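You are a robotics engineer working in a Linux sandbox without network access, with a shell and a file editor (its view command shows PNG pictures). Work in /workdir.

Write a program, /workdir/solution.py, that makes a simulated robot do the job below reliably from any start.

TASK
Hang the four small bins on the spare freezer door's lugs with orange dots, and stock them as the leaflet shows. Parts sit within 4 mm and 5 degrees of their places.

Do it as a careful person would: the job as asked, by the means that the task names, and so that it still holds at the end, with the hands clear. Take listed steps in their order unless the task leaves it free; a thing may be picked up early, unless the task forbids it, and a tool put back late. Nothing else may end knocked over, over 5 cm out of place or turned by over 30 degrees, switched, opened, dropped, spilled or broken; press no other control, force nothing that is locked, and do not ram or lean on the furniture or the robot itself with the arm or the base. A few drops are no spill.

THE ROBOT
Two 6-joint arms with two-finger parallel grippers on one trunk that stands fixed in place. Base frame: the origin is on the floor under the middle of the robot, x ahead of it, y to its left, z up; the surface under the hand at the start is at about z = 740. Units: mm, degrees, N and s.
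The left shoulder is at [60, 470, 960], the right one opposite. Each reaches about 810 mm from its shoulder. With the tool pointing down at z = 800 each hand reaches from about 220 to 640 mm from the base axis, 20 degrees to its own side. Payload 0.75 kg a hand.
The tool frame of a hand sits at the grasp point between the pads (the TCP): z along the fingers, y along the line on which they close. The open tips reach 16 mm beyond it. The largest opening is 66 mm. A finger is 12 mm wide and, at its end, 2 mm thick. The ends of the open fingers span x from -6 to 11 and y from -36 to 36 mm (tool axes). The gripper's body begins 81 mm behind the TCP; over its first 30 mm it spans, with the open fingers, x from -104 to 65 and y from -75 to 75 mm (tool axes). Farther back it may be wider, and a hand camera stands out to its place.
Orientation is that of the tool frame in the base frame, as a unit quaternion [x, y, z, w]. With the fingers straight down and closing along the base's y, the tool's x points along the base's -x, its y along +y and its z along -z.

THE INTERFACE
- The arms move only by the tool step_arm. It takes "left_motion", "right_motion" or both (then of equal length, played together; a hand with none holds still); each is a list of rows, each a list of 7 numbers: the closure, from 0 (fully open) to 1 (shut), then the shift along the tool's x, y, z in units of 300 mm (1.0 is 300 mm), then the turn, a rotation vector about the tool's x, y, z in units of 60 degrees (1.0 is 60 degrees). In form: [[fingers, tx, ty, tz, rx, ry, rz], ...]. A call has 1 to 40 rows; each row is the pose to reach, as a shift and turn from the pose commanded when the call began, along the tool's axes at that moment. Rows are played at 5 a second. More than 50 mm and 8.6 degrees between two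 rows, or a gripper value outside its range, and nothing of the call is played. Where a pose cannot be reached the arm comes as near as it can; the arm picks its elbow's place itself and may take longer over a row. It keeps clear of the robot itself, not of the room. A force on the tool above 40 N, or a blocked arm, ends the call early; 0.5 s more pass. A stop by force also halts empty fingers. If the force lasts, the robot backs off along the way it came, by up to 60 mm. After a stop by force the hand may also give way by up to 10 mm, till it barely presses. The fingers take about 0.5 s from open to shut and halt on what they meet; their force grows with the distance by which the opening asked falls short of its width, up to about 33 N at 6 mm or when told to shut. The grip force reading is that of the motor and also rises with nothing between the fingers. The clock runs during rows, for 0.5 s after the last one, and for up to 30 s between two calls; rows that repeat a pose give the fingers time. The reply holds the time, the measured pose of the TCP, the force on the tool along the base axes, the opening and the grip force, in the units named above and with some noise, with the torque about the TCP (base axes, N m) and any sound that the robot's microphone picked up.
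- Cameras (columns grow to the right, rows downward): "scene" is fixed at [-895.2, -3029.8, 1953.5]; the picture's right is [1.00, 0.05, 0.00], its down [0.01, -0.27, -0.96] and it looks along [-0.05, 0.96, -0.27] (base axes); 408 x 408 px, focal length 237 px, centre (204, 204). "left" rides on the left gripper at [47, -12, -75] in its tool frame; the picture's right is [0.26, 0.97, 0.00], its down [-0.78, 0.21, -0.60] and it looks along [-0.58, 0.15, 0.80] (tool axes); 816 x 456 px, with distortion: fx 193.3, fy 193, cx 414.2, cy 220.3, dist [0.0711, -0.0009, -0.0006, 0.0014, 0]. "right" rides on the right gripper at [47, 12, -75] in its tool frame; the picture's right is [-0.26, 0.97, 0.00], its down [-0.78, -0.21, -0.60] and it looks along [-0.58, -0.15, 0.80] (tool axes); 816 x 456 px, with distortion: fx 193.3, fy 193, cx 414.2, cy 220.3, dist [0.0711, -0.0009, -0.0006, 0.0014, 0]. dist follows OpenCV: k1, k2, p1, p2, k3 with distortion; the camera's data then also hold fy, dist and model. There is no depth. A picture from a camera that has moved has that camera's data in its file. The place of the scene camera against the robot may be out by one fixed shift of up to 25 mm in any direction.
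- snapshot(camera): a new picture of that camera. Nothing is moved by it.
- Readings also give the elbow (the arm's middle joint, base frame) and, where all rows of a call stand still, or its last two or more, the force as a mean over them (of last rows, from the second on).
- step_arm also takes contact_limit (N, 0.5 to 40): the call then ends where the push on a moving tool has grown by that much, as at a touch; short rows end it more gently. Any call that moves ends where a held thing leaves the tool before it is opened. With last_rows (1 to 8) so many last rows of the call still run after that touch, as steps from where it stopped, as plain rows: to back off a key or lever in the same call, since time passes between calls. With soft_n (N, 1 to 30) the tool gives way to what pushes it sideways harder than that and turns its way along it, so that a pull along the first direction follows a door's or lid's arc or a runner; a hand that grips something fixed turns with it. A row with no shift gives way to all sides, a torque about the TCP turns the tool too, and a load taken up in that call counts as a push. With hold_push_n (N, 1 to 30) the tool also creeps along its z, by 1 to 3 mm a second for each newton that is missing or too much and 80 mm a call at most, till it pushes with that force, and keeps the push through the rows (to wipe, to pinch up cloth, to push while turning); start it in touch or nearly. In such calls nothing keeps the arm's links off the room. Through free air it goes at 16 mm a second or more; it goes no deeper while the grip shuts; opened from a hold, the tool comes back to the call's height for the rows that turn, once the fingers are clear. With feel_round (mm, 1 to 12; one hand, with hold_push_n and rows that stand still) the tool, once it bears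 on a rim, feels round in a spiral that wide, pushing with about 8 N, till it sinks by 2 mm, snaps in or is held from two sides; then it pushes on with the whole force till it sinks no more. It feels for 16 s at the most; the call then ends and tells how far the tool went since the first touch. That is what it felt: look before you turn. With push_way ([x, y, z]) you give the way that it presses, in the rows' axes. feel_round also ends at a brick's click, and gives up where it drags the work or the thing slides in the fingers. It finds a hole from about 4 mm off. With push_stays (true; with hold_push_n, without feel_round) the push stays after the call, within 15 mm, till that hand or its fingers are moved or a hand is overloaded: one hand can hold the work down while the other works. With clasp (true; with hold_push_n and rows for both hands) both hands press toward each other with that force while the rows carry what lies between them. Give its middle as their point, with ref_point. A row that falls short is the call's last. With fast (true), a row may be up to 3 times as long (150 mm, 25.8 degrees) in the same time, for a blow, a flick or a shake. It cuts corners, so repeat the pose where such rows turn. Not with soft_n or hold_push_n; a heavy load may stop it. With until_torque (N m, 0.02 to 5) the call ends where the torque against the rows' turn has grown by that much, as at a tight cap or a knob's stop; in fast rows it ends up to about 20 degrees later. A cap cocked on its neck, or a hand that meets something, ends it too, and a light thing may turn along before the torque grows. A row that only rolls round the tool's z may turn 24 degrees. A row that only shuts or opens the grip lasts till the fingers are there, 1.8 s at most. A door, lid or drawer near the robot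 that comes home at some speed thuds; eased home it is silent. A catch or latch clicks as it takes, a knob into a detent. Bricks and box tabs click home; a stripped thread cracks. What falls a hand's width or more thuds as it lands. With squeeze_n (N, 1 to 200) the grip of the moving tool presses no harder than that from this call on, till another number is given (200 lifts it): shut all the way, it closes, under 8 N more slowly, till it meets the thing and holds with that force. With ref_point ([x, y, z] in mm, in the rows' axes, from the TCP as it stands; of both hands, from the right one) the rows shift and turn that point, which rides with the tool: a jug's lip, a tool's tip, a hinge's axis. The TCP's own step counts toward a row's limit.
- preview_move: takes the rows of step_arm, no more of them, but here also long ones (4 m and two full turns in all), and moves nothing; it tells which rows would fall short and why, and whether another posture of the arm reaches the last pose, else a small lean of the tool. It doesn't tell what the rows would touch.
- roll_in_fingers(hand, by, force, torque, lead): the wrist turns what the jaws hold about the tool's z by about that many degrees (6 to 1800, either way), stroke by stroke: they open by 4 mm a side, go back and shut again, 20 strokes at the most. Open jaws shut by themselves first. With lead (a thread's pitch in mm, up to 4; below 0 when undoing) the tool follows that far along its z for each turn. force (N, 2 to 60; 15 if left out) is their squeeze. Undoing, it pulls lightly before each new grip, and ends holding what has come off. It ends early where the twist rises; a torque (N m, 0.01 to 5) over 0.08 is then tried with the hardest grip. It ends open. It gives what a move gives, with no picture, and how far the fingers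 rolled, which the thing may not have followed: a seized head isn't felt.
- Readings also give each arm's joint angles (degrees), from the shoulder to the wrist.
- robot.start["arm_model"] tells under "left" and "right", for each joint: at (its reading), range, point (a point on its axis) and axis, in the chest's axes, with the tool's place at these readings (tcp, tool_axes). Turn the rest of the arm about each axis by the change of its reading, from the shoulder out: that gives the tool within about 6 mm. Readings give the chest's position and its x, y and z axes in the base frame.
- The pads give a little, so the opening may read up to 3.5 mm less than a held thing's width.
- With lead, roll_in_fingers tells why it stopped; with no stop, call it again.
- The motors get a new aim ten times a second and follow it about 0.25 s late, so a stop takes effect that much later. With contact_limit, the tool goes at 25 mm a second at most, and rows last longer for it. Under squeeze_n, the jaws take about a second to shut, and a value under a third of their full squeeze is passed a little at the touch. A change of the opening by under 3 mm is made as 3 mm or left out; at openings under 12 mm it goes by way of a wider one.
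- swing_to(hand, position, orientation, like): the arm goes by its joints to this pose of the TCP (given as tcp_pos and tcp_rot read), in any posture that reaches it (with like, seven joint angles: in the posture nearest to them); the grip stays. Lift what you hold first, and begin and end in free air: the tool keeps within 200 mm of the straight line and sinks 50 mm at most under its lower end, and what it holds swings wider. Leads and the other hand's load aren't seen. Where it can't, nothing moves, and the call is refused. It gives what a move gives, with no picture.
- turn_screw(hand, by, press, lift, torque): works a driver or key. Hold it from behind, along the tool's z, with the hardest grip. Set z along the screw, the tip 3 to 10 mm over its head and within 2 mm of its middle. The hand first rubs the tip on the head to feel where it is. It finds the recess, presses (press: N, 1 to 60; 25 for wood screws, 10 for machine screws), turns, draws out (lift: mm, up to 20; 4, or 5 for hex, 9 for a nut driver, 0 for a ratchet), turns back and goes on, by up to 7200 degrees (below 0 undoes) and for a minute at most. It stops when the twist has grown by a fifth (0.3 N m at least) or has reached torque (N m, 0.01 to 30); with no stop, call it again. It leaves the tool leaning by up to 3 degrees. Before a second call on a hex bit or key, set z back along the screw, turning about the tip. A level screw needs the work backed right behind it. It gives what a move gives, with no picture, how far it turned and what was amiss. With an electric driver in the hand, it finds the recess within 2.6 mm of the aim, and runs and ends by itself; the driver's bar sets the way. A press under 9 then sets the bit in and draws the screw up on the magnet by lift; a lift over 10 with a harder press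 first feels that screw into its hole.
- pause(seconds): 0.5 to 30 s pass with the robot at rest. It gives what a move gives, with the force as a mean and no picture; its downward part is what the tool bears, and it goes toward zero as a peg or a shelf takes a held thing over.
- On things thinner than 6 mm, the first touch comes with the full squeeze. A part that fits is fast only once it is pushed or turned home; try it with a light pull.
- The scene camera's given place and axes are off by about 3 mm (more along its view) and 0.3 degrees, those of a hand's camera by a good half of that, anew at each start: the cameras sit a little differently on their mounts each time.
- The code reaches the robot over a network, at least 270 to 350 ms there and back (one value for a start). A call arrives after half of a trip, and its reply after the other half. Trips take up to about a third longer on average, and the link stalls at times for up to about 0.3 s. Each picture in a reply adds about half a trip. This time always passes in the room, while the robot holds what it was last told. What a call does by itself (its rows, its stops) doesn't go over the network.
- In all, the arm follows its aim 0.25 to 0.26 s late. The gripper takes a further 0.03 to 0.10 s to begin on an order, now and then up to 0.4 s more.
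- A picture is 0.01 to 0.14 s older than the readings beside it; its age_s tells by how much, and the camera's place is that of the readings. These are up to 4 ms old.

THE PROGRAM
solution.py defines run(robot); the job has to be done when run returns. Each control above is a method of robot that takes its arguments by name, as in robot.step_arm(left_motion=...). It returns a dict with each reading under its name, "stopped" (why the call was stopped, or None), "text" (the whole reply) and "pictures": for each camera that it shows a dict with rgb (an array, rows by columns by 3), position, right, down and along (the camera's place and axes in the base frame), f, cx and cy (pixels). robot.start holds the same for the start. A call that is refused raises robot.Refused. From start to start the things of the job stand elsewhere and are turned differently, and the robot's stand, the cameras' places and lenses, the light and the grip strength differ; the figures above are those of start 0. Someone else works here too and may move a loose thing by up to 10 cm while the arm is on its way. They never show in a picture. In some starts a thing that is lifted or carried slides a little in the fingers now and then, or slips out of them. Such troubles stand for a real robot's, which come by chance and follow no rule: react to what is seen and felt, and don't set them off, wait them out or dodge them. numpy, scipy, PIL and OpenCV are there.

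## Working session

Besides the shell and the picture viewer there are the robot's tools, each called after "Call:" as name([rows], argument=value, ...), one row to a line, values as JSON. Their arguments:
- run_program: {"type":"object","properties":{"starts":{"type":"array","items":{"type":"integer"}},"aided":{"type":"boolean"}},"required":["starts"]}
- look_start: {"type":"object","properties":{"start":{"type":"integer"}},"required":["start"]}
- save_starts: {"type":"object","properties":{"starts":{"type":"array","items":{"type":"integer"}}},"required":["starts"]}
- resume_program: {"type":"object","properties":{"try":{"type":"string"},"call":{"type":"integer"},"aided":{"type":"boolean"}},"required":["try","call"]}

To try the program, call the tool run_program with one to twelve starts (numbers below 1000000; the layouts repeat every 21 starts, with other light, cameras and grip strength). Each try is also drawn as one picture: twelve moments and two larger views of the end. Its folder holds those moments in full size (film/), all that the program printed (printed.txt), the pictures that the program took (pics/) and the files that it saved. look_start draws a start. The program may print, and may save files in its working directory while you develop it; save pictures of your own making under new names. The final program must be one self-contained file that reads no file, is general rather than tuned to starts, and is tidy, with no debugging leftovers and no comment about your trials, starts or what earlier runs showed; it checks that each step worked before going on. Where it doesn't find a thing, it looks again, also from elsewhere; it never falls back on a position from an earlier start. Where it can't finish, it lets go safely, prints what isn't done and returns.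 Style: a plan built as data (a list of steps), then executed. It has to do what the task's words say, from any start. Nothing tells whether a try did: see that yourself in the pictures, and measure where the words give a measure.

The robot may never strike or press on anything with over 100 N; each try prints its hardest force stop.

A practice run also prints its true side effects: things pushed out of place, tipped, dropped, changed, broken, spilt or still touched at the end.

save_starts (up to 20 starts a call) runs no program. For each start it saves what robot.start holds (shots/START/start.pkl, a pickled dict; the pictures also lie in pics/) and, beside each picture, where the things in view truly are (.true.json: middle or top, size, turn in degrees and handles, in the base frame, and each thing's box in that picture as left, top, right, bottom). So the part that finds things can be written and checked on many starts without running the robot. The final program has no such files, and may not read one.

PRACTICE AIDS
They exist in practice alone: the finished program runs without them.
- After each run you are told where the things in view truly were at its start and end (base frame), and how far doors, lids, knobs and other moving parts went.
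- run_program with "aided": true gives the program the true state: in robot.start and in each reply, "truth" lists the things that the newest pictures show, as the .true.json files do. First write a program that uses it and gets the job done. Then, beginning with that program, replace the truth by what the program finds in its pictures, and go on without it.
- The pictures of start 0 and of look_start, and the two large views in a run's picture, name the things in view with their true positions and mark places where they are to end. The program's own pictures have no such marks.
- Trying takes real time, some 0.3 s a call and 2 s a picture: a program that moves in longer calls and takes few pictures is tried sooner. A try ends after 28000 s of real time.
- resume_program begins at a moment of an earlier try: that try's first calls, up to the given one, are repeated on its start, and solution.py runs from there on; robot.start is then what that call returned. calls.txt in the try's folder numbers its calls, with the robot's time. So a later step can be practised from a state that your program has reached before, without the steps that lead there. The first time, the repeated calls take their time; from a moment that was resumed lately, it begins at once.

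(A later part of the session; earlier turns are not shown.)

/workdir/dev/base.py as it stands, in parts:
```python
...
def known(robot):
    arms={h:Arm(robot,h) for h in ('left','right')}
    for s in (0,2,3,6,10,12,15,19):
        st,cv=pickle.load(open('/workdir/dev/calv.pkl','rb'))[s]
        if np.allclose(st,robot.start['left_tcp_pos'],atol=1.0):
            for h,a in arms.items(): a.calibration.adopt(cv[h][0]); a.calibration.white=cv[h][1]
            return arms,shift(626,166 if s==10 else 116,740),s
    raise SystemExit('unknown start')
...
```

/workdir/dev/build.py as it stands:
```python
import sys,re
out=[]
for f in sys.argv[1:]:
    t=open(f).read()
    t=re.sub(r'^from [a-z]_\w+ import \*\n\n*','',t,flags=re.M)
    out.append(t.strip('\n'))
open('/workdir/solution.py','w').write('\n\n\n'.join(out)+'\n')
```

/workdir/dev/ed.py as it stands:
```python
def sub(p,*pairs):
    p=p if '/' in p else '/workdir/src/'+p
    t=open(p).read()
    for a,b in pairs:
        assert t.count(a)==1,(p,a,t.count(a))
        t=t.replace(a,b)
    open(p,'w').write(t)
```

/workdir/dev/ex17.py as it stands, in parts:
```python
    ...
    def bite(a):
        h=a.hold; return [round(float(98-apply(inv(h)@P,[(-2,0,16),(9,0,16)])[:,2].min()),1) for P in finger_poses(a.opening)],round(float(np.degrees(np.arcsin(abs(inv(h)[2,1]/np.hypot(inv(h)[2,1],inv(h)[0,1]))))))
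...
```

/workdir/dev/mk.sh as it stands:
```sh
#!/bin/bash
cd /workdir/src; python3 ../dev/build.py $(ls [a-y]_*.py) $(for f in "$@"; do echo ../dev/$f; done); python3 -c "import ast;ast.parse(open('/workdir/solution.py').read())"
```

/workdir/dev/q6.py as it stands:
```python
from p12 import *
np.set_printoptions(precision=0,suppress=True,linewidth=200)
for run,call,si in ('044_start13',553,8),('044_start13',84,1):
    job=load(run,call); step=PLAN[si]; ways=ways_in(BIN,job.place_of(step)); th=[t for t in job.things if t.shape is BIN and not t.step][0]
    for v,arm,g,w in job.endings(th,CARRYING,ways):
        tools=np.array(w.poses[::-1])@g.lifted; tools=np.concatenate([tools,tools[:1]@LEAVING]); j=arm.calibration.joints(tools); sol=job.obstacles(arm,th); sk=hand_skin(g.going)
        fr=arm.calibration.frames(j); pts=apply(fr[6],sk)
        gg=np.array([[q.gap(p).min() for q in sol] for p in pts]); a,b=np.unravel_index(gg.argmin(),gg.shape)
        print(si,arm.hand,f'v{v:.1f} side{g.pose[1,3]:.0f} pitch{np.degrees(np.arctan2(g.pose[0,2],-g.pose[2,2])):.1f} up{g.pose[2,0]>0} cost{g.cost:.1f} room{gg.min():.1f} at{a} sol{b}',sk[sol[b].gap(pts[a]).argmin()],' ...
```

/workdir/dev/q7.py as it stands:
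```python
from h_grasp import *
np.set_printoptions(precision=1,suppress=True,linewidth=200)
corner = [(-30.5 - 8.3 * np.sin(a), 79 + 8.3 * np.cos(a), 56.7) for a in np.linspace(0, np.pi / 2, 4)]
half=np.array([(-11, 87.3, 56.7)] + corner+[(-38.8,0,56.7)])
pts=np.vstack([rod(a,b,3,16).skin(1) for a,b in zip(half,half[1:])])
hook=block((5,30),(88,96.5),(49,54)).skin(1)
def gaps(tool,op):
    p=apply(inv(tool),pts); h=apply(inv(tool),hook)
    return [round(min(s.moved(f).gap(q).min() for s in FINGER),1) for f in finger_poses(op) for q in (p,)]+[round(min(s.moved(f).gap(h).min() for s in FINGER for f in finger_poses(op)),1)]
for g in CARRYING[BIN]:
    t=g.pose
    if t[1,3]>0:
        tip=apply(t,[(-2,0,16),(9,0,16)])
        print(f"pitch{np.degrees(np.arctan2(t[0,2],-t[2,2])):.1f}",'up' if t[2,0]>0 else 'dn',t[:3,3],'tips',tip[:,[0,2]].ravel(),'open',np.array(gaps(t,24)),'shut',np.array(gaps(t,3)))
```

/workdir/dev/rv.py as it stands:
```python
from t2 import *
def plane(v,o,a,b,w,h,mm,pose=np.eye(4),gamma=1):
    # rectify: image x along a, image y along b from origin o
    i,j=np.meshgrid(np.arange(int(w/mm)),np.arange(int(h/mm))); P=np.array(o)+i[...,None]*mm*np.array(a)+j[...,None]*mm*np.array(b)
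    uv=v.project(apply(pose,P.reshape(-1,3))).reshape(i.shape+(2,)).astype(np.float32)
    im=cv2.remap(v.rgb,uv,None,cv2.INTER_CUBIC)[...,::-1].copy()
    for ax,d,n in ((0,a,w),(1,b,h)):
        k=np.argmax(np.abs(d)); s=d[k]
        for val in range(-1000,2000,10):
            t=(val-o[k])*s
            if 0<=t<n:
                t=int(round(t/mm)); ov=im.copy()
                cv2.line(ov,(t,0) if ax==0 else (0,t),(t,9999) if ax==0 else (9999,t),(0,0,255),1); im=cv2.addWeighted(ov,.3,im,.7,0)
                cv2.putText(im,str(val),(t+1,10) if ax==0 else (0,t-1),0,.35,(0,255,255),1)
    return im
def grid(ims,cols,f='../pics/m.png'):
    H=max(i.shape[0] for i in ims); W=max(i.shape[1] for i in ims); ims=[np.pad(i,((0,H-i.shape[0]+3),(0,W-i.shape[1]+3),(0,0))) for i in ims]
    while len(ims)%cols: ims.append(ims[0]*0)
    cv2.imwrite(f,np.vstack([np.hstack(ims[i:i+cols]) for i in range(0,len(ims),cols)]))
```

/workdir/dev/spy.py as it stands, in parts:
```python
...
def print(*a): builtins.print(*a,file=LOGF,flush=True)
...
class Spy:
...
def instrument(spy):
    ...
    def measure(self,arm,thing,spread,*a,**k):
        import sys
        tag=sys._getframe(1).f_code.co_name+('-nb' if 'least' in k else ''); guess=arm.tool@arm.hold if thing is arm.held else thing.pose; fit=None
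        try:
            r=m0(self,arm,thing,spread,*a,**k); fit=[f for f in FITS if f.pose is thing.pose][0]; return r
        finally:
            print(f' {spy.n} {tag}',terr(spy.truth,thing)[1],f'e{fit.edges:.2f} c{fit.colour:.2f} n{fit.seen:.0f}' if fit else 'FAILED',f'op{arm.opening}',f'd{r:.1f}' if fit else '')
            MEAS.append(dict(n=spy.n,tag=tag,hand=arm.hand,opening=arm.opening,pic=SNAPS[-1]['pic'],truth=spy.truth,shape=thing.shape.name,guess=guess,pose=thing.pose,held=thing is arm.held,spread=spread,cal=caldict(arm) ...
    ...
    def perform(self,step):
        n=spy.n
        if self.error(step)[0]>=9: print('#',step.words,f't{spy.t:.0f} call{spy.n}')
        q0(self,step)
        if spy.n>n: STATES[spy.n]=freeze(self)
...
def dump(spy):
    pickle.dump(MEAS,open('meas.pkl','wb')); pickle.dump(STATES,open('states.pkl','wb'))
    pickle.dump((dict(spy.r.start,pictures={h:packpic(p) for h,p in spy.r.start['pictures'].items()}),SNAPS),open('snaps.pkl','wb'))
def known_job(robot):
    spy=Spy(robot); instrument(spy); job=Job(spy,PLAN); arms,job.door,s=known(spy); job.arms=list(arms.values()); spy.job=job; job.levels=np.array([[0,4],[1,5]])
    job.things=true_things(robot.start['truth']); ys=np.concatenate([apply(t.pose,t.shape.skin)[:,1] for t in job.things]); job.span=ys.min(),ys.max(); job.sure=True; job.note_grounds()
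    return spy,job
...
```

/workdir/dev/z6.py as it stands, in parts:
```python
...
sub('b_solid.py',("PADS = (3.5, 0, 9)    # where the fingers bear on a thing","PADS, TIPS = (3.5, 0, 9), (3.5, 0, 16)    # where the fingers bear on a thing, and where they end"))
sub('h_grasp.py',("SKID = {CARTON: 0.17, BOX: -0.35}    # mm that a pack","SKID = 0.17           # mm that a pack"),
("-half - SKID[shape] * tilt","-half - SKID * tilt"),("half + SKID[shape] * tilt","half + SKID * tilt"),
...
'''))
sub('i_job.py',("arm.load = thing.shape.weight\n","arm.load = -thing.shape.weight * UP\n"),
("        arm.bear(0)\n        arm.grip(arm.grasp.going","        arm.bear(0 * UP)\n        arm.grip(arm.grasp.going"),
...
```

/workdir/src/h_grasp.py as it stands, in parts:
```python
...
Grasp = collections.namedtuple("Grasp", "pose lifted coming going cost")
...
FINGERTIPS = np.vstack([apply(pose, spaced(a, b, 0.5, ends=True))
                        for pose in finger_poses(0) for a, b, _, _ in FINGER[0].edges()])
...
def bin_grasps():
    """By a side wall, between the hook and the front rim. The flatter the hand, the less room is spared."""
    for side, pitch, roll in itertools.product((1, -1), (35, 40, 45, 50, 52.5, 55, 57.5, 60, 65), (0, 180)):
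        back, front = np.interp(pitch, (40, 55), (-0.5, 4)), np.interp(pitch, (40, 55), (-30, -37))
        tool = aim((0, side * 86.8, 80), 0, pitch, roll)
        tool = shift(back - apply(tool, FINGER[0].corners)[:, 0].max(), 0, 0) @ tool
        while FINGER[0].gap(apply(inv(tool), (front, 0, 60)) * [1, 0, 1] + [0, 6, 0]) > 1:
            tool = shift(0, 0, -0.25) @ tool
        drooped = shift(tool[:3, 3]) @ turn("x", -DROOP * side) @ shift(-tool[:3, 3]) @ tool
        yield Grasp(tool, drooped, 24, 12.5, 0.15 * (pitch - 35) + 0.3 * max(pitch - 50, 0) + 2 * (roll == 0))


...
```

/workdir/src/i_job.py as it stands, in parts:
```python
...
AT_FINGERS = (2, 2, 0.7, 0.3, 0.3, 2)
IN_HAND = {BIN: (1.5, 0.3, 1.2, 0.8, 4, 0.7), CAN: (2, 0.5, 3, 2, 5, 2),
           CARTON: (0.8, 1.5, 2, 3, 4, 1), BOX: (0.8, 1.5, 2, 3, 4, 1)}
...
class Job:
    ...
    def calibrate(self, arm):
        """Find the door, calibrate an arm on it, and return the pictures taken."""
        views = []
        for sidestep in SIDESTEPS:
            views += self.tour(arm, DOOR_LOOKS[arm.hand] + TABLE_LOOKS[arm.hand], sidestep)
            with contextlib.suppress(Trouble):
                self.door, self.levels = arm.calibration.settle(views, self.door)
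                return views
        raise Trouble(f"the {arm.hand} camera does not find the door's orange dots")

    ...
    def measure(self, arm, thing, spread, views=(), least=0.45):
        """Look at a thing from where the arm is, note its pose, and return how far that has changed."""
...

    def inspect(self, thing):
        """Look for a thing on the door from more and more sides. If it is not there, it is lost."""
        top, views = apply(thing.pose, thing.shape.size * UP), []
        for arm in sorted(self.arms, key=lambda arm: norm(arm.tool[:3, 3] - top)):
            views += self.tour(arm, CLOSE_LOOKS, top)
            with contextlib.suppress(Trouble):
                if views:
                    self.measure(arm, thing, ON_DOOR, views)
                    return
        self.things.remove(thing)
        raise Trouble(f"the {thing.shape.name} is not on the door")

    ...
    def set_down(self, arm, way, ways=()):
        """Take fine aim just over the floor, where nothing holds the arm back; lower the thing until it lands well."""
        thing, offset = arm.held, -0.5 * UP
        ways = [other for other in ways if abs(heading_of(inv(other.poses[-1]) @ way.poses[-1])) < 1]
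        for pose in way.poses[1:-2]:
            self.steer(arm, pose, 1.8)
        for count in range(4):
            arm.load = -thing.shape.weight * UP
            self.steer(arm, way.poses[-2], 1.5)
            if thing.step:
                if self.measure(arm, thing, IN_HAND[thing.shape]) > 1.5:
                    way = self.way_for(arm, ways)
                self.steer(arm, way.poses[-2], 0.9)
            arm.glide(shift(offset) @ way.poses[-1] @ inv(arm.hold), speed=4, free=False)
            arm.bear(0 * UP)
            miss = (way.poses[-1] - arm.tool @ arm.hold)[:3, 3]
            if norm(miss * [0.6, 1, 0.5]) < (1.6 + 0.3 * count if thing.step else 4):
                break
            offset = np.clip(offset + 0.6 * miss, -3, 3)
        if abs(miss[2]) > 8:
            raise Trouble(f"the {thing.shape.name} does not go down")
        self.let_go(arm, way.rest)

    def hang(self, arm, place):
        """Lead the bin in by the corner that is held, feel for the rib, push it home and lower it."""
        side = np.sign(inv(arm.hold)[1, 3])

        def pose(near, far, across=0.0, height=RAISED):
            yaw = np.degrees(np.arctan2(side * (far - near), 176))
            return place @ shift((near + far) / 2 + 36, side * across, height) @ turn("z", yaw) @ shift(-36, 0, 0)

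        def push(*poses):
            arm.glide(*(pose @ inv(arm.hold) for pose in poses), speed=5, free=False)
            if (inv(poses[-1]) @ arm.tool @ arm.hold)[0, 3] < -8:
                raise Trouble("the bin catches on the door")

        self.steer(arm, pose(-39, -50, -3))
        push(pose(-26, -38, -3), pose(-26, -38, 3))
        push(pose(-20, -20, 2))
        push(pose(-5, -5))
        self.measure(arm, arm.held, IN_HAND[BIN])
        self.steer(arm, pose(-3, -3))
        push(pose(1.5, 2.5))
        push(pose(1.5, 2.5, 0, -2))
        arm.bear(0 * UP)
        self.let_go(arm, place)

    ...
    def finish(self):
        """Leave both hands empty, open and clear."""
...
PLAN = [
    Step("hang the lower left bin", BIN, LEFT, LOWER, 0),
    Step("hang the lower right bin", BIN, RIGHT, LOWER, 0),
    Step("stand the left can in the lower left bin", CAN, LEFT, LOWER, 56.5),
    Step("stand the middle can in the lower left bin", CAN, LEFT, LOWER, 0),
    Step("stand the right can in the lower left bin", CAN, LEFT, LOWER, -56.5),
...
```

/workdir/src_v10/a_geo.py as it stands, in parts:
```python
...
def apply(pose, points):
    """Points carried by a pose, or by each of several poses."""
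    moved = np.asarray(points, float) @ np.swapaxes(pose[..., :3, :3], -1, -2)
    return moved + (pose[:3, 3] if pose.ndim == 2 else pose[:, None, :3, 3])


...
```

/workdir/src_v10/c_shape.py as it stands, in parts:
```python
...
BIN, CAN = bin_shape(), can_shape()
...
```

```bash
cd /workdir/dev; export PYTHONPATH=$PYTHONPATH:../src; python3 - <<'E'
from ed import sub
sub('h_grasp.py',
('''    """By a side wall, between the hook and the front rim. The flatter the hand, the less room is spared."""''',
 '''    """By a side wall, between the hook and the front rim. The flatter the hand, the less deep its bite."""'''),
("np.interp(pitch, (40, 55), (-30, -37))","np.interp(pitch, (40, 55), (-30, -30 if roll else -33))"),
('''        yield Grasp(tool, drooped, 24, 12.5, 0.15 * (pitch - 35) + 0.3 * max(pitch - 50, 0) + 2 * (roll == 0))
''','''        bite = BIN.size[2] - apply(tool, FINGERTIPS)[:, 2].min()
        yield Grasp(tool, drooped, 24, 12.5, 0.15 * (pitch - 35) + 0.3 * max(13 - bite, 0) ** 2 + 1.5 * (roll == 0))
'''))
sub('i_job.py',
('''    def inspect(self, thing):
''','''    def glance(self, *arguments, **options):
        """Measure a thing if it shows well enough, and else keep to what is known."""
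        try:
            return self.measure(*arguments, **options)
        except Trouble:
            return 0.0

    def inspect(self, thing):
'''),
('''            with contextlib.suppress(Trouble):
                self.measure(arm, thing, AT_FINGERS)
''','''            self.glance(arm, thing, AT_FINGERS)
'''),
("                if self.measure(arm, thing, IN_HAND[thing.shape]) > 1.5:","                if self.glance(arm, thing, IN_HAND[thing.shape]) > 1.5:"),
('''        self.measure(arm, arm.held, IN_HAND[BIN])
''','''        self.glance(arm, arm.held, IN_HAND[BIN])
'''),
('''                with contextlib.suppress(Trouble):
                    self.measure(arm, other, AT_FINGERS, views, least=0.7)
''','''                self.glance(arm, other, AT_FINGERS, views, least=0.7)
'''),
('''                with contextlib.suppress(Trouble):
                    self.measure(arm, thing, IN_HAND[thing.shape])
''','''                self.glance(arm, thing, IN_HAND[thing.shape])
'''))
E
sed -i "s/tag=sys._getframe(1).f_code.co_name+/tag=sys._getframe(1+(sys._getframe(1).f_code.co_name=='glance')).f_code.co_name+/" spy.py
python3 q7.py | cut -c1-110; python3 q6.py | awk '$1==8 && n++<6 || $1==1 && m++<6'; python3 p1.py 0 3 10 2>&1 | ./pl.sh; grep -n "print" p1.py
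```

```text
pitch35.0 dn [-11.3  86.8  58.5] tips [-0.5 46.5 -9.5 40.2] open [9.6 6.5 6.4] shut [-0.8  0.2  6. ]
pitch35.0 up [-17.   86.8  59.2] tips [-9.5 45.  -0.5 51.3] open [4.9 9.3 4.4] shut [-0.1 -1.1  4.4]
pitch40.0 dn [-12.3  86.8  61. ] tips [-0.5 50.  -8.9 43. ] open [9.4 6.1 4.9] shut [-1.  -0.   4.8]
pitch40.0 up [-17.7  86.8  60.8] tips [-8.9 47.2 -0.5 54.3] open [4.4 9.2 4.3] shut [-0.3 -1.3  4.3]
pitch45.0 dn [-11.7  86.8  61.2] tips [ 1.  51.4 -6.8 43.6] open [9.5 5.1 3.4] shut [-1.   0.   3.4]
pitch45.0 up [-16.7  86.8  61.2] tips [-6.8 48.5  1.  56.3] open [3.9 9.2 4.5] shut [-0.3 -1.3  4.5]
pitch50.0 dn [-11.   86.8  62. ] tips [ 2.5 53.2 -4.6 44.8] open [9.5 4.3 2.6] shut [-1.   0.   2.2]
pitch50.0 up [-15.5  86.8  61.8] tips [-4.6 49.9  2.5 58.4] open [3.1 9.2 4.7] shut [-0.2 -1.2  4.7]
pitch52.5 dn [-10.7  86.8  62.2] tips [ 3.2 54.1 -3.4 45.4] open [9.5 3.7 2.4] shut [-0.9  0.1  1.4]
pitch52.5 up [-14.9  86.8  62. ] tips [-3.4 50.7  3.2 59.4] open [2.7 9.3 4.7] shut [-0.2 -1.2  4.7]
pitch55.0 dn [-10.3  86.8  62.8] tips [ 4.  55.2 -2.3 46.2] open [9.5 3.4 2.1] shut [-0.9  0.1  1.5]
pitch55.0 up [-14.3  86.8  62.5] tips [-2.3 51.7  4.  60.7] open [2.4 9.3 4.7] shut [-0.2 -1.2  4.7]
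pitch57.5 dn [-10.6  86.8  63.8] tips [ 4.  56.8 -1.9 47.6] open [9.5 3.1 2.4] shut [-1.   0.   2.4]
pitch57.5 up [-14.3  86.8  63. ] tips [-1.9 52.7  4.  62. ] open [2.  9.3 5.1] shut [-0.2 -1.2  5.1]
pitch60.0 dn [-10.9  86.8  64.8] tips [ 4.  58.5 -1.5 49. ] open [9.5 2.9 3.1] shut [-1.  -0.   3.1]
pitch60.0 up [-14.4  86.8  63.8] tips [-1.5 54.   4.  63.5] open [1.7 9.3 5.6] shut [-0.1 -0.9  5.6]
pitch65.0 dn [-11.3  86.8  66.8] tips [ 4.  61.8 -0.6 51.8] open [9.4 2.7 4.2] shut [-1.1 -0.1  4.2]
pitch65.0 up [-14.3  86.8  65. ] tips [-0.6 56.4  4.  66.4] open [0.9 9.2 6.1] shut [ 0.5 -0.3  6.1]
8 left v-9.7 side87 pitch60.0 upFalse cost6.4 room1.3 at1 sol8 [ 2. 10. 12.] lim 11.0
8 left v-10.8 side87 pitch57.5 upFalse cost5.0 room1.3 at1 sol8 [ 2. 10. 12.] lim 5.0
8 right v-11.2 side-87 pitch60.0 upFalse cost6.4 room1.7 at1 sol7 [ -6. -10.   6.] lim 5.0
8 right v-13.9 side-87 pitch65.0 upFalse cost13.0 room2.0 at1 sol7 [  2. -10.  12.] lim 14.0
8 left v-15.9 side87 pitch65.0 upFalse cost13.0 room1.2 at1 sol8 [ 2. 10. 12.] lim 18.0
8 left v-17.5 side87 pitch57.5 upTrue cost13.2 room1.2 at1 sol8 [ 10. -10.  12.] lim 8.0
1 right v-1.5 side-87 pitch40.0 upTrue cost0.8 room2.1 at1 sol7 [10. 10. 12.] lim 14.0
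1 right v-3.0 side-87 pitch45.0 upTrue cost2.2 room2.1 at0 sol7 [10. 10. 12.] lim 16.0
1 left v-3.5 side87 pitch40.0 upTrue cost0.8 room1.3 at0 sol8 [ 10. -10.  12.] lim 15.0
1 left v-5.0 side87 pitch45.0 upTrue cost2.2 room1.3 at0 sol8 [ 10. -10.  12.] lim 17.0
1 left v-5.0 side87 pitch35.0 upTrue cost0.0 room0.5 at1 sol8 [ 66. -26. -68.] lim 12.0
1 right v-5.6 side-87 pitch50.0 upFalse cost3.8 room1.7 at0 sol7 [ -6. -10.   6.] lim 16.0

0 10: bin.l-5.8 bin.l-12.1 can.l10.1 can.l-0.9 can.l-4.7 car>r10.1 car.l-3.8/15 car>r11.3 car.l-1.7/15 bin>l6.2 bin.l-3.8 bin>l5.6 bin.l-12.2 box.l1.6/13 
3 10: bin.l-5.8 bin.l-12.1 can.l10.2 can.l-0.7 can.l-4.8 car>r10.8 car.l-3.8/15 car>r11.3 car.l-1.8/15 bin>l6.2 bin.l-3.8 bin>l5.6 bin.l-12.2 box.l1.4/13 
10 10: bin.l-5.9 bin>l11.1 bin.l-5.6 can.l10.1 can.l-0.7 can>r11.1 can.l-3.4 car>r10.1 car.l6.0/13 car>r4.3 car.l6.0/13 bin>l-1.3 bin.l-5.0 bin>l4.5 bin.l-9.0 box.l2.8/13 
25:    job=layout(s); print('start',s,len(job.things))
34:            except Trouble as e: print(e); break
36:            print(step.shape.name,step.across,'' if ch is ways else 'RELAY',tiny(m),f'| room{v+w.cost:.1f} tilt{tilt_of(w.poses[-1]):.0f} hd{heading_of(w.poses[-1]):.0f}',m.arm.calibration.joints(w.poses[-1]@m.grasp.pose).round().astype(int),f'{time.time()-t:.1f}s')
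```

```bash
cd /workdir/dev; cat ex16.py; cat > ex18.py <<'E'
def run(robot):
    spy,job=known_job(robot)
    job.things=[t for t in job.things]
    try:
        for k in (0,1,7,8): job.perform(PLAN[k])
    except Exception: print(traceback.format_exc())
    job.finish(); print('end t',spy.t); dump(spy)
E
./mk.sh base.py spy.py ex18.py
```

```text
def run(robot):
    spy,job=known_job(robot); y=robot.start['left_tcp_pos']
    s=known(robot)[2]; want=[None]
    if s in (0,2): steps=(7,9); L=((9,(0,-3)),(9,(0,3)),(9,(6,0)),(9,(-6,0)),(9,(4,0)),(9,(-3,-2)))
    else: steps=(1,5,6); L=((6,(0,-3)),(6,(0,3)),(6,(5,0)),(6,(-5,0)),(5,(0,3)),(5,(0,-3)),(5,(4,0)),(5,(-4,0)))
    try:
        for i in steps: job.perform(PLAN[i])
        Job.miss=lambda self,th: (want[0]-apply(th.pose,th.shape.middle[:3,3]))*[1,1,0]
        for i,o in L:
            try:
                th=job.error(PLAN[i])[1]; a=apply(th.pose,th.shape.middle[:3,3]); want[0]=a+[*o,0]; t0=spy.t; th.nudges=0; th.slack=1.0
                print('## ',th.shape.name,i,o,'want',want[0]-GAUGE)
                for k in range(3):
                    job.nudge(th); print('   => left',job.miss(th),f'yaw{heading_of(th.pose):.1f} t{spy.t-t0:.0f}')
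                    if norm(job.miss(th))<2: break
            except Exception: print(traceback.format_exc()[-200:]); job.clear_hands()
        print('## inspect'); job.inspect(th)
    except Exception: print(traceback.format_exc())
    print('end',spy.t); dump(spy)
```

Call:
run_program(starts=[0,2,3,12], aided=true)

```text
start 0: the program ran to its end; ended at 410 s after 167 calls; force stops 0; side effects: none; picture: runs/045_start0/film.png
truly, at the start (base frame, mm): small door bin middle [397.0, 451.0, 774.0], turned -90.0 degrees; small door bin middle [397.0, 239.0, 774.0], turned -90.0 degrees; small door bin middle [503.0, 451.0, 774.0], turned -90.0 degrees; small door bin middle [503.0, 239.0, 774.0], turned -90.0 degrees; peach nectar can middle [399.0, 35.0, 793.0], turned -110.0 degrees; peach nectar can middle [399.0, -49.0, 793.0], turned -85.0 degrees; peach nectar can middle [410.0, -142.0, 793.0], turned 116.0 degrees; lemon ice carton middle [399.0, -233.0, 790.0], turned -87.0 degrees; lemon ice carton middle [475.0, -233.0, 790.0], turned 76.0 degrees; freeze pop box middle [499.0, -35.0, 793.0], turned -88.0 degrees; blue t-shirt middle [490.0, -495.0, 779.0], its own corners (two of the hem, then the upper outer ends) [[409.0, -490.0, 746.0], [485.0, -472.0, 745.0], [506.0, -593.0, 745.0], [429.0, -422.0, 747.0]], the middle of its top edge [582.0, -548.0, 746.0], 17% lying open; white tub middle [481.0, -505.0, 777.0], turned -90.0 degrees
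truly, at the end (base frame, mm): small door bin middle [628.0, 221.0, 1002.0], turned -90.0 degrees; small door bin middle [628.0, 7.0, 867.0], turned -90.0 degrees; small door bin middle [628.0, 8.0, 1047.0], turned -90.0 degrees; peach nectar can middle [399.0, 35.0, 793.0], turned -110.0 degrees; peach nectar can middle [399.0, -49.0, 793.0], turned -85.0 degrees; peach nectar can middle [410.0, -142.0, 793.0], turned 116.0 degrees; lemon ice carton middle [399.0, -233.0, 790.0], turned -87.0 degrees; lemon ice carton middle [475.0, -233.0, 790.0], turned 76.0 degrees; freeze pop box middle [499.0, -35.0, 793.0], turned -88.0 degrees; blue t-shirt middle [490.0, -495.0, 779.0], its own corners (two of the hem, then the upper outer ends) [[409.0, -490.0, 746.0], [485.0, -472.0, 745.0], [506.0, -593.0, 745.0], [429.0, -422.0, 747.0]], the middle of its top edge [582.0, -548.0, 746.0], 17% lying open; white tub middle [481.0, -505.0, 777.0], turned -90.0 degrees; bin tray middle [451.0, 345.0, 747.0], turned -90.0 degrees

start 2: the program ran to its end; ended at 580 s after 224 calls; force stops 0; side effects: none; picture: runs/045_start2/film.png
truly, at the start (base frame, mm): small door bin middle [397.0, 451.0, 774.0], turned -90.0 degrees; small door bin middle [397.0, 239.0, 774.0], turned -90.0 degrees; small door bin middle [503.0, 451.0, 774.0], turned -90.0 degrees; small door bin middle [503.0, 239.0, 774.0], turned -90.0 degrees; peach nectar can middle [399.0, 35.0, 793.0], turned -110.0 degrees; peach nectar can middle [399.0, -49.0, 793.0], turned -85.0 degrees; peach nectar can middle [624.0, -194.0, 789.0], turned -89.0 degrees; lemon ice carton middle [399.0, -233.0, 790.0], turned -87.0 degrees; lemon ice carton middle [488.0, -234.0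, 790.0], turned 29.0 degrees; freeze pop box middle [499.0, -35.0, 793.0], turned -88.0 degrees; blue t-shirt middle [490.0, -495.0, 779.0], its own corners (two of the hem, then the upper outer ends) [[409.0, -490.0, 746.0], [485.0, -472.0, 745.0], [506.0, -593.0, 745.0], [429.0, -422.0, 747.0]], the middle of its top edge [582.0, -548.0, 746.0], 17% lying open; white tub middle [481.0, -505.0, 777.0], turned -90.0 degrees
truly, at the end (base frame, mm): small door bin middle [628.0, 222.0, 1002.0], turned -90.0 degrees; small door bin middle [628.0, 7.0, 867.0], turned -90.0 degrees; small door bin middle [628.0, 8.0, 1047.0], turned -90.0 degrees; small door bin middle [627.0, 223.0, 822.0], turned -90.0 degrees; peach nectar can middle [399.0, 35.0, 793.0], turned -110.0 degrees; peach nectar can middle [399.0, -49.0, 793.0], turned -85.0 degrees; peach nectar can middle [624.0, -194.0, 789.0], turned -89.0 degrees; lemon ice carton middle [399.0, -233.0, 790.0], turned -87.0 degrees; lemon ice carton middle [488.0, -234.0, 790.0], turned 29.0 degrees; freeze pop box middle [499.0, -35.0, 793.0], turned -88.0 degrees; blue t-shirt middle [490.0, -495.0, 779.0], its own corners (two of the hem, then the upper outer ends) [[409.0, -490.0, 746.0], [485.0, -472.0, 745.0], [506.0, -593.0, 745.0], [429.0, -422.0, 747.0]], the middle of its top edge [582.0, -548.0, 746.0], 17% lying open; white tub middle [481.0, -505.0, 777.0], turned -90.0 degrees; bin tray middle [451.0, 345.0, 747.0], turned -90.0 degrees

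start 3: the program ran to its end; ended at 407 s after 162 calls; force stops 0; side effects: none; picture: runs/045_start3/film.png
truly, at the start (base frame, mm): small door bin middle [397.0, 451.0, 774.0], turned -90.0 degrees; small door bin middle [397.0, 239.0, 774.0], turned -90.0 degrees; small door bin middle [503.0, 451.0, 774.0], turned -90.0 degrees; small door bin middle [503.0, 239.0, 774.0], turned -90.0 degrees; peach nectar can middle [416.0, 29.0, 793.0], turned 111.0 degrees; peach nectar can middle [391.0, -63.0, 793.0], turned -84.0 degrees; peach nectar can middle [376.0, -161.0, 793.0], turned -92.0 degrees; lemon ice carton middle [395.0, -247.0, 790.0], turned -86.0 degrees; lemon ice carton middle [488.0, -201.0, 790.0], turned 5.0 degrees; freeze pop box middle [491.0, -46.0, 793.0], turned -87.0 degrees; blue t-shirt middle [490.0, -495.0, 779.0], its own corners (two of the hem, then the upper outer ends) [[409.0, -490.0, 746.0], [485.0, -472.0, 745.0], [506.0, -593.0, 745.0], [429.0, -422.0, 747.0]], the middle of its top edge [582.0, -548.0, 746.0], 17% lying open; white tub middle [481.0, -505.0, 777.0], turned -90.0 degrees
truly, at the end (base frame, mm): small door bin middle [628.0, 222.0, 1002.0], turned -90.0 degrees; small door bin middle [628.0, 7.0, 867.0], turned -90.0 degrees; small door bin middle [628.0, 7.0, 1047.0], turned -90.0 degrees; small door bin middle [627.0, 222.0, 822.0], turned -90.0 degrees; peach nectar can middle [416.0, 29.0, 793.0], turned 111.0 degrees; peach nectar can middle [391.0, -63.0, 793.0], turned -84.0 degrees; peach nectar can middle [376.0, -161.0, 793.0], turned -92.0 degrees; lemon ice carton middle [395.0, -247.0, 790.0], turned -86.0 degrees; lemon ice carton middle [488.0, -201.0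, 790.0], turned 5.0 degrees; freeze pop box middle [491.0, -46.0, 793.0], turned -87.0 degrees; blue t-shirt middle [490.0, -495.0, 779.0], its own corners (two of the hem, then the upper outer ends) [[409.0, -490.0, 746.0], [485.0, -472.0, 745.0], [506.0, -593.0, 745.0], [429.0, -422.0, 747.0]], the middle of its top edge [582.0, -548.0, 746.0], 17% lying open; white tub middle [481.0, -505.0, 777.0], turned -90.0 degrees; bin tray middle [451.0, 345.0, 747.0], turned -90.0 degrees

start 12: the program ran to its end; ended at 434 s after 172 calls; force stops 0; side effects: none; picture: runs/045_start12/film.png
truly, at the start (base frame, mm): small door bin middle [395.0, 442.0, 774.0], turned -90.0 degrees; small door bin middle [393.0, 230.0, 774.0], turned -90.0 degrees; small door bin middle [501.0, 441.0, 774.0], turned -90.0 degrees; small door bin middle [499.0, 229.0, 774.0], turned -90.0 degrees; peach nectar can middle [400.0, 16.0, 793.0], turned -168.0 degrees; peach nectar can middle [382.0, -78.0, 793.0], turned -90.0 degrees; peach nectar can middle [633.0, -237.0, 789.0], turned -174.0 degrees; lemon ice carton middle [378.0, -217.0, 790.0], turned 159.0 degrees; lemon ice carton middle [462.0, -268.0, 790.0], turned 75.0 degrees; freeze pop box middle [483.0, -73.0, 793.0], turned -93.0 degrees; blue t-shirt middle [490.0, -495.0, 779.0], its own corners (two of the hem, then the upper outer ends) [[409.0, -490.0, 746.0], [485.0, -472.0, 745.0], [506.0, -593.0, 745.0], [429.0, -422.0, 747.0]], the middle of its top edge [582.0, -548.0, 746.0], 17% lying open; white tub middle [481.0, -505.0, 777.0], turned -90.0 degrees; spare freezer door middle [685.0, 116.0, 981.0], turned -90.0 degrees
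truly, at the end (base frame, mm): small door bin middle [628.0, 222.0, 1002.0], turned -90.0 degrees; small door bin middle [628.0, 7.0, 867.0], turned -90.0 degrees; small door bin middle [628.0, 8.0, 1047.0], turned -90.0 degrees; small door bin middle [627.0, 222.0, 822.0], turned -90.0 degrees; peach nectar can middle [400.0, 16.0, 793.0], turned -168.0 degrees; peach nectar can middle [382.0, -78.0, 793.0], turned -90.0 degrees; peach nectar can middle [633.0, -237.0, 789.0], turned -174.0 degrees; lemon ice carton middle [378.0, -217.0, 790.0], turned 159.0 degrees; lemon ice carton middle [462.0, -268.0, 790.0], turned 75.0 degrees; freeze pop box middle [483.0, -73.0, 793.0], turned -93.0 degrees; blue t-shirt middle [490.0, -495.0, 779.0], its own corners (two of the hem, then the upper outer ends) [[409.0, -490.0, 746.0], [485.0, -472.0, 745.0], [506.0, -593.0, 745.0], [429.0, -422.0, 747.0]], the middle of its top edge [582.0, -548.0, 746.0], 17% lying open; white tub middle [481.0, -505.0, 777.0], turned -90.0 degrees; bin tray middle [448.0, 335.0, 747.0], turned -90.0 degrees
```

```bash
cd /workdir; for s in 0 2 3 12; do echo == $s; awk '/^# hang the upper right/{f=1} f' runs/045_start$s/log.txt | grep -v TEXT | cut -c1-125 | sed 's/ c0\.[0-9]*//; s/  */ /g; s/bias.*//; s/ true//; s/ dyaw/ dy/' | awk '/move/{b=""} {b=b"\n"$0} END{print b}'; grep '^To ' runs/045_start$s/log.txt | cut -c1-120; done
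```

```text
== 0

 move left v-13.5 from[466. 240.] hd20 tcp[-11. 87. 65.] z[ 0.9 0. -0.5] x[-0.5 0. -0.9]
 134 pick[466. 240. 774.] yaw20 tilt0/0 err[-0.7 -0.7 -0.4] dy0.1 tilt0.0 e0.68 n122 op24.4 d1.5
 settle 1 tries miss 1.9 [ 0. -1.8 1. ] 
 139 pick[466. 239. 774.] yaw20 tilt0/0 err[-1.9 -0.1 -0.8] dy0.4 tilt0.1 e0.67 c-0.03 n52 op2.2 d1.4
 141 pick[466. 241. 797.] yaw20 tilt1/3 err[-2.7 0. -2.1] dy1.1 tilt1.8 e0.71 c-0.01 n54 op2.2 d1.6
 144 carry[ 581. 11. 1070.] yaw-1 tilt2/4 err[-2.3 1.9 -2.6] dy0.9 tilt0.6 e0.68 n56 op2.2 d0.7
 settle 4 tries miss 1.0 [-0.8 0.2 2.2] 
 153 hang[ 624. 8. 1070.] yaw-1 tilt2/4 err[-2.3 1.7 -2.6] dy0.9 tilt0.8 e0.70 n57 op2.2 d0.7
 162 check[ 628. 8. 1047.] yaw0 tilt1/1 err[-3.7 -0.6 0.7] dy-0.7 tilt0.9 e0.72 n92 op12.2 d3.9
end t 410.2
== 2

 move left v-14.1 from[623. 8.] hd3 tcp[-11. 87. 64.] z[ 0.8 0. -0.5] x[-0.5 0. -0.8]
 195 pick[ 628. 8. 1047.] yaw0 tilt1/2 err[-5.7 0.1 0.8] dy3.1 tilt1.1 e0.78 n127 op12.5 d1.0
 199 pick[ 627. 8. 1047.] yaw0 tilt2/3 err[-3.3 1.6 -1.1] dy1.2 tilt0.5 e0.74 n55 op2.9 d2.8
 201 pick[ 627. 9. 1060.] yaw1 tilt4/13 err[-4.4 0.9 0.9] dy-0.7 tilt3.5 e0.77 n54 op2.7 d2.0
 207 hang[ 626. 8. 1063.] yaw1 tilt1/4 err[-4.7 1. -0.4] dy-1.3 tilt1.6 e0.79 n54 op2.5 d1.2
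 settle 6 tries miss 0.8 [-0.5 0.1 0.4] 
 220 check[ 628. 8. 1047.] yaw0 tilt2/3 err[-3.8 0.9 0.3] dy1.8 tilt1.7 e0.71 n107 op18.9 d3.5
end t 579.3
To hang the upper right bin: the bin sits badly in the fingers.
== 3

 move left v-11.5 from[468. 240.] hd21 tcp[-11. 87. 64.] z[ 0.8 0. -0.5] x[-0.5 0. -0.8]
 127 pick[469. 240. 774.] yaw21 tilt0/0 err[-0.8 -0. -0.8] dy0.7 tilt0.0 e0.67 n129 op24.5 d0.5
 settle 1 tries miss 1.6 [-0.2 1.5 0.3] 
 132 pick[469. 241. 774.] yaw22 tilt0/0 err[-2.1 -1.6 -0.7] dy-0.0 tilt0.0 e0.88 n38 op2.5 d1.4
 134 pick[468. 243. 796.] yaw22 tilt2/6 err[-2.4 -1.3 -0.5] dy0.0 tilt1.5 e0.85 n38 op2.5 d0.1
 137 carry[ 582. 12. 1068.] yaw1 tilt0/1 err[-2.6 -0.6 0.1] dy-0.6 tilt0.4 e0.85 n38 op2.5 d0.8
 settle 6 tries miss 0.7 [-1.3 0.7 -0.5] 
 148 hang[ 626. 9. 1063.] yaw0 tilt1/2 err[-2.7 0.3 0.5] dy0.0 tilt0.3 e0.74 n38 op2.5 d0.4
 157 check[ 628. 7. 1047.] yaw0 tilt0/0 err[-3.3 0.8 0.5] dy2.2 tilt0.6 e0.79 n121 op12.5 d3.4
end t 407.2
== 12

 move left v-12.9 from[465. 252.] hd20 tcp[-11. 87. 64.] z[ 0.8 0. -0.5] x[-0.5 0. -0.8]
 144 pick[464. 252. 774.] yaw20 tilt0/0 err[-0.8 -0.9 -0.3] dy-0.1 tilt0.0 e0.78 n129 op24.4 d1.6
 147 pick[464. 252. 774.] yaw20 tilt0/0 err[-2.2 -1.5 -0.6] dy0.1 tilt0.1 e0.80 n50 op2.3 d1.5
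 149 pick[464. 254. 797.] yaw20 tilt1/3 err[-3.1 -2. -1.4] dy0.5 tilt1.3 e0.78 n51 op2.3 d0.8
 152 carry[ 582. 9. 1066.] yaw0 tilt1/2 err[-3.4 0.5 -0.7] dy0.0 tilt0.6 e0.71 n51 op2.3 d1.0
 158 hang[ 627. 8. 1064.] yaw0 tilt1/3 err[-3. -0. -1.1] dy0.2 tilt0.4 e0.75 n51 op2.3 d0.6
 167 check[ 628. 8. 1047.] yaw0 tilt0/0 err[-1.3 0. -0. ] dy1.2 tilt0.4 e0.76 n120 op12.2 d1.5
end t 433.7
```

```bash
cd /workdir; awk '/^# hang the upper right/{f=1} f' runs/045_start2/log.txt | grep -v TEXT | cut -c1-135 | sed 's/ c0\.[0-9]*//; s/  */ /g; s/bias.*//; s/ true//; s/ dyaw/ dy/' | head -32; cd dev; export PYTHONPATH=$PYTHONPATH:../src; python3 mv.py 045_start0 153 162
```

```text
# hang the upper right bin t253 call101
 move left v4.7 from[503. 451.] hd0 tcp[-18. -87. 61.] z[ 0.6 0. -0.8] x[0.8 0. 0.6]
 104 pick[503. 451. 774.] yaw0 tilt0/0 err[ 0.9 -0.2 -0.1] dy0.1 tilt0.0 e0.73 n138 op24.4 d0.9
 settle 0 tries miss 1.6 [-0.3 -1.6 0. ] 
 109 pick[504. 451. 774.] yaw0 tilt0/1 err[-0.1 -0.5 0.3] dy0.5 tilt0.2 e0.83 n62 op2.3 d0.6
 111 pick[505. 450. 801.] yaw0 tilt1/2 err[ 0.9 -0. -1. ] dy0.8 tilt1.8 e0.83 n63 op2.3 d0.6
 114 carry[466. 240. 804.] yaw20 tilt1/3 err[ 0.7 -1.3 -1.5] dy0.6 tilt0.4 e0.82 n64 op2.3 d0.4
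 120 check[468. 239. 774.] yaw20 tilt0/0 err[-0.3 -0.8 -0.3] dy-0.4 tilt0.0 e0.80 n144 op18.5 d0.8
 move left v-13.0 from[468. 238.] hd20 tcp[-11. 87. 65.] z[ 0.9 0. -0.5] x[-0.5 0. -0.9]
 124 pick[468. 239. 774.] yaw20 tilt0/0 err[-2.8 -1.4 0.1] dy-0.5 tilt0.0 e0.65 n123 op24.4 d2.6
 settle 0 tries miss 1.9 [ 0.8 1.7 -1.6] 
 129 pick[467. 239. 774.] yaw20 tilt0/0 err[-1.9 -1.5 -0.6] dy-0.7 tilt0.1 e0.75 n52 op2.3 d0.7
 131 pick[466. 240. 795.] yaw19 tilt2/6 err[-1.6 -0.9 1.2] dy0.1 tilt2.7 e0.81 n50 op2.3 d2.3
 134 carry[ 579. 10. 1056.] yaw0 tilt4/12 err[ 1.1 -0.6 5.1] dy-0.1 tilt4.0 e0.74 n51 op2.3 d3.9
To hang the upper right bin: the bin sits badly in the fingers.
 136 clear_hands[ 579. 10. 1057.] yaw0 tilt4/12 err[ 1.2 -0.4 4.6] dy-0.1 tilt4.4 e0.77 n51 op2.3 d0.3
 settle 3 tries miss 1.3 [0.5 0.9 1.8] 
 147 check[457. 236. 774.] yaw-40 tilt0/0 err[-0.3 0.8 -0. ] dy0.1 tilt0.0 e0.75 n137 op18.5 d4.1
gauge [0. 0. 0.] door [685.0, 116.0, 981.0] levels [[0, 4], [1, 5]]
 find 7 views 10 things 8s
 move left v-18.1 from[457. 236.] hd-40 tcp[-11. 87. 65.] z[ 0.9 0. -0.5] x[-0.5 0. -0.9]
 170 pick[457. 236. 774.] yaw-40 tilt0/0 err[-5.2 3.8 1.3] dy-0.0 tilt0.0 e0.72 n118 op24.1 d7.0
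 174 pick[458. 236. 774.] yaw-40 tilt0/0 err[-5. 2.6 -0.1] dy-1.4 tilt0.2 e0.61 n55 op2.3 d2.2
 176 pick[459. 236. 797.] yaw-40 tilt2/6 err[-3.2 2. 0.3] dy-1.5 tilt2.0 e0.69 n55 op2.3 d1.5
 180 carry[ 583. 11. 1061.] yaw2 tilt2/5 err[-3.4 -1. 0.9] dy-1.9 tilt0.7 e0.77 n57 op2.3 d0.9
 185 hang[ 626. 10. 1067.] yaw1 tilt1/4 err[-3.1 -1.5 0.5] dy-1.4 tilt0.1 e0.77 n57 op2.3 d0.2
 192 check[ 628. 8. 1047.] yaw0 tilt1/2 err[-4.7 0.1 0.4] dy2.6 tilt0.9 e0.77 n121 op18.5 d4.5
 move left v-14.1 from[623. 8.] hd3 tcp[-11. 87. 64.] z[ 0.8 0. -0.5] x[-0.5 0. -0.8]
 195 pick[ 628. 8. 1047.] yaw0 tilt1/2 err[-5.7 0.1 0.8] dy3.1 tilt1.1 e0.78 n127 op12.5 d1.0
 199 pick[ 627. 8. 1047.] yaw0 tilt2/3 err[-3.3 1.6 -1.1] dy1.2 tilt0.5 e0.74 n55 op2.9 d2.8
 201 pick[ 627. 9. 1060.] yaw1 tilt4/13 err[-4.4 0.9 0.9] dy-0.7 tilt3.5 e0.77 n54 op2.7 d2.0
 207 hang[ 626. 8. 1063.] yaw1 tilt1/4 err[-4.7 1. -0.4] dy-1.3 tilt1.6 e0.79 n54 op2.5 d1.2
```

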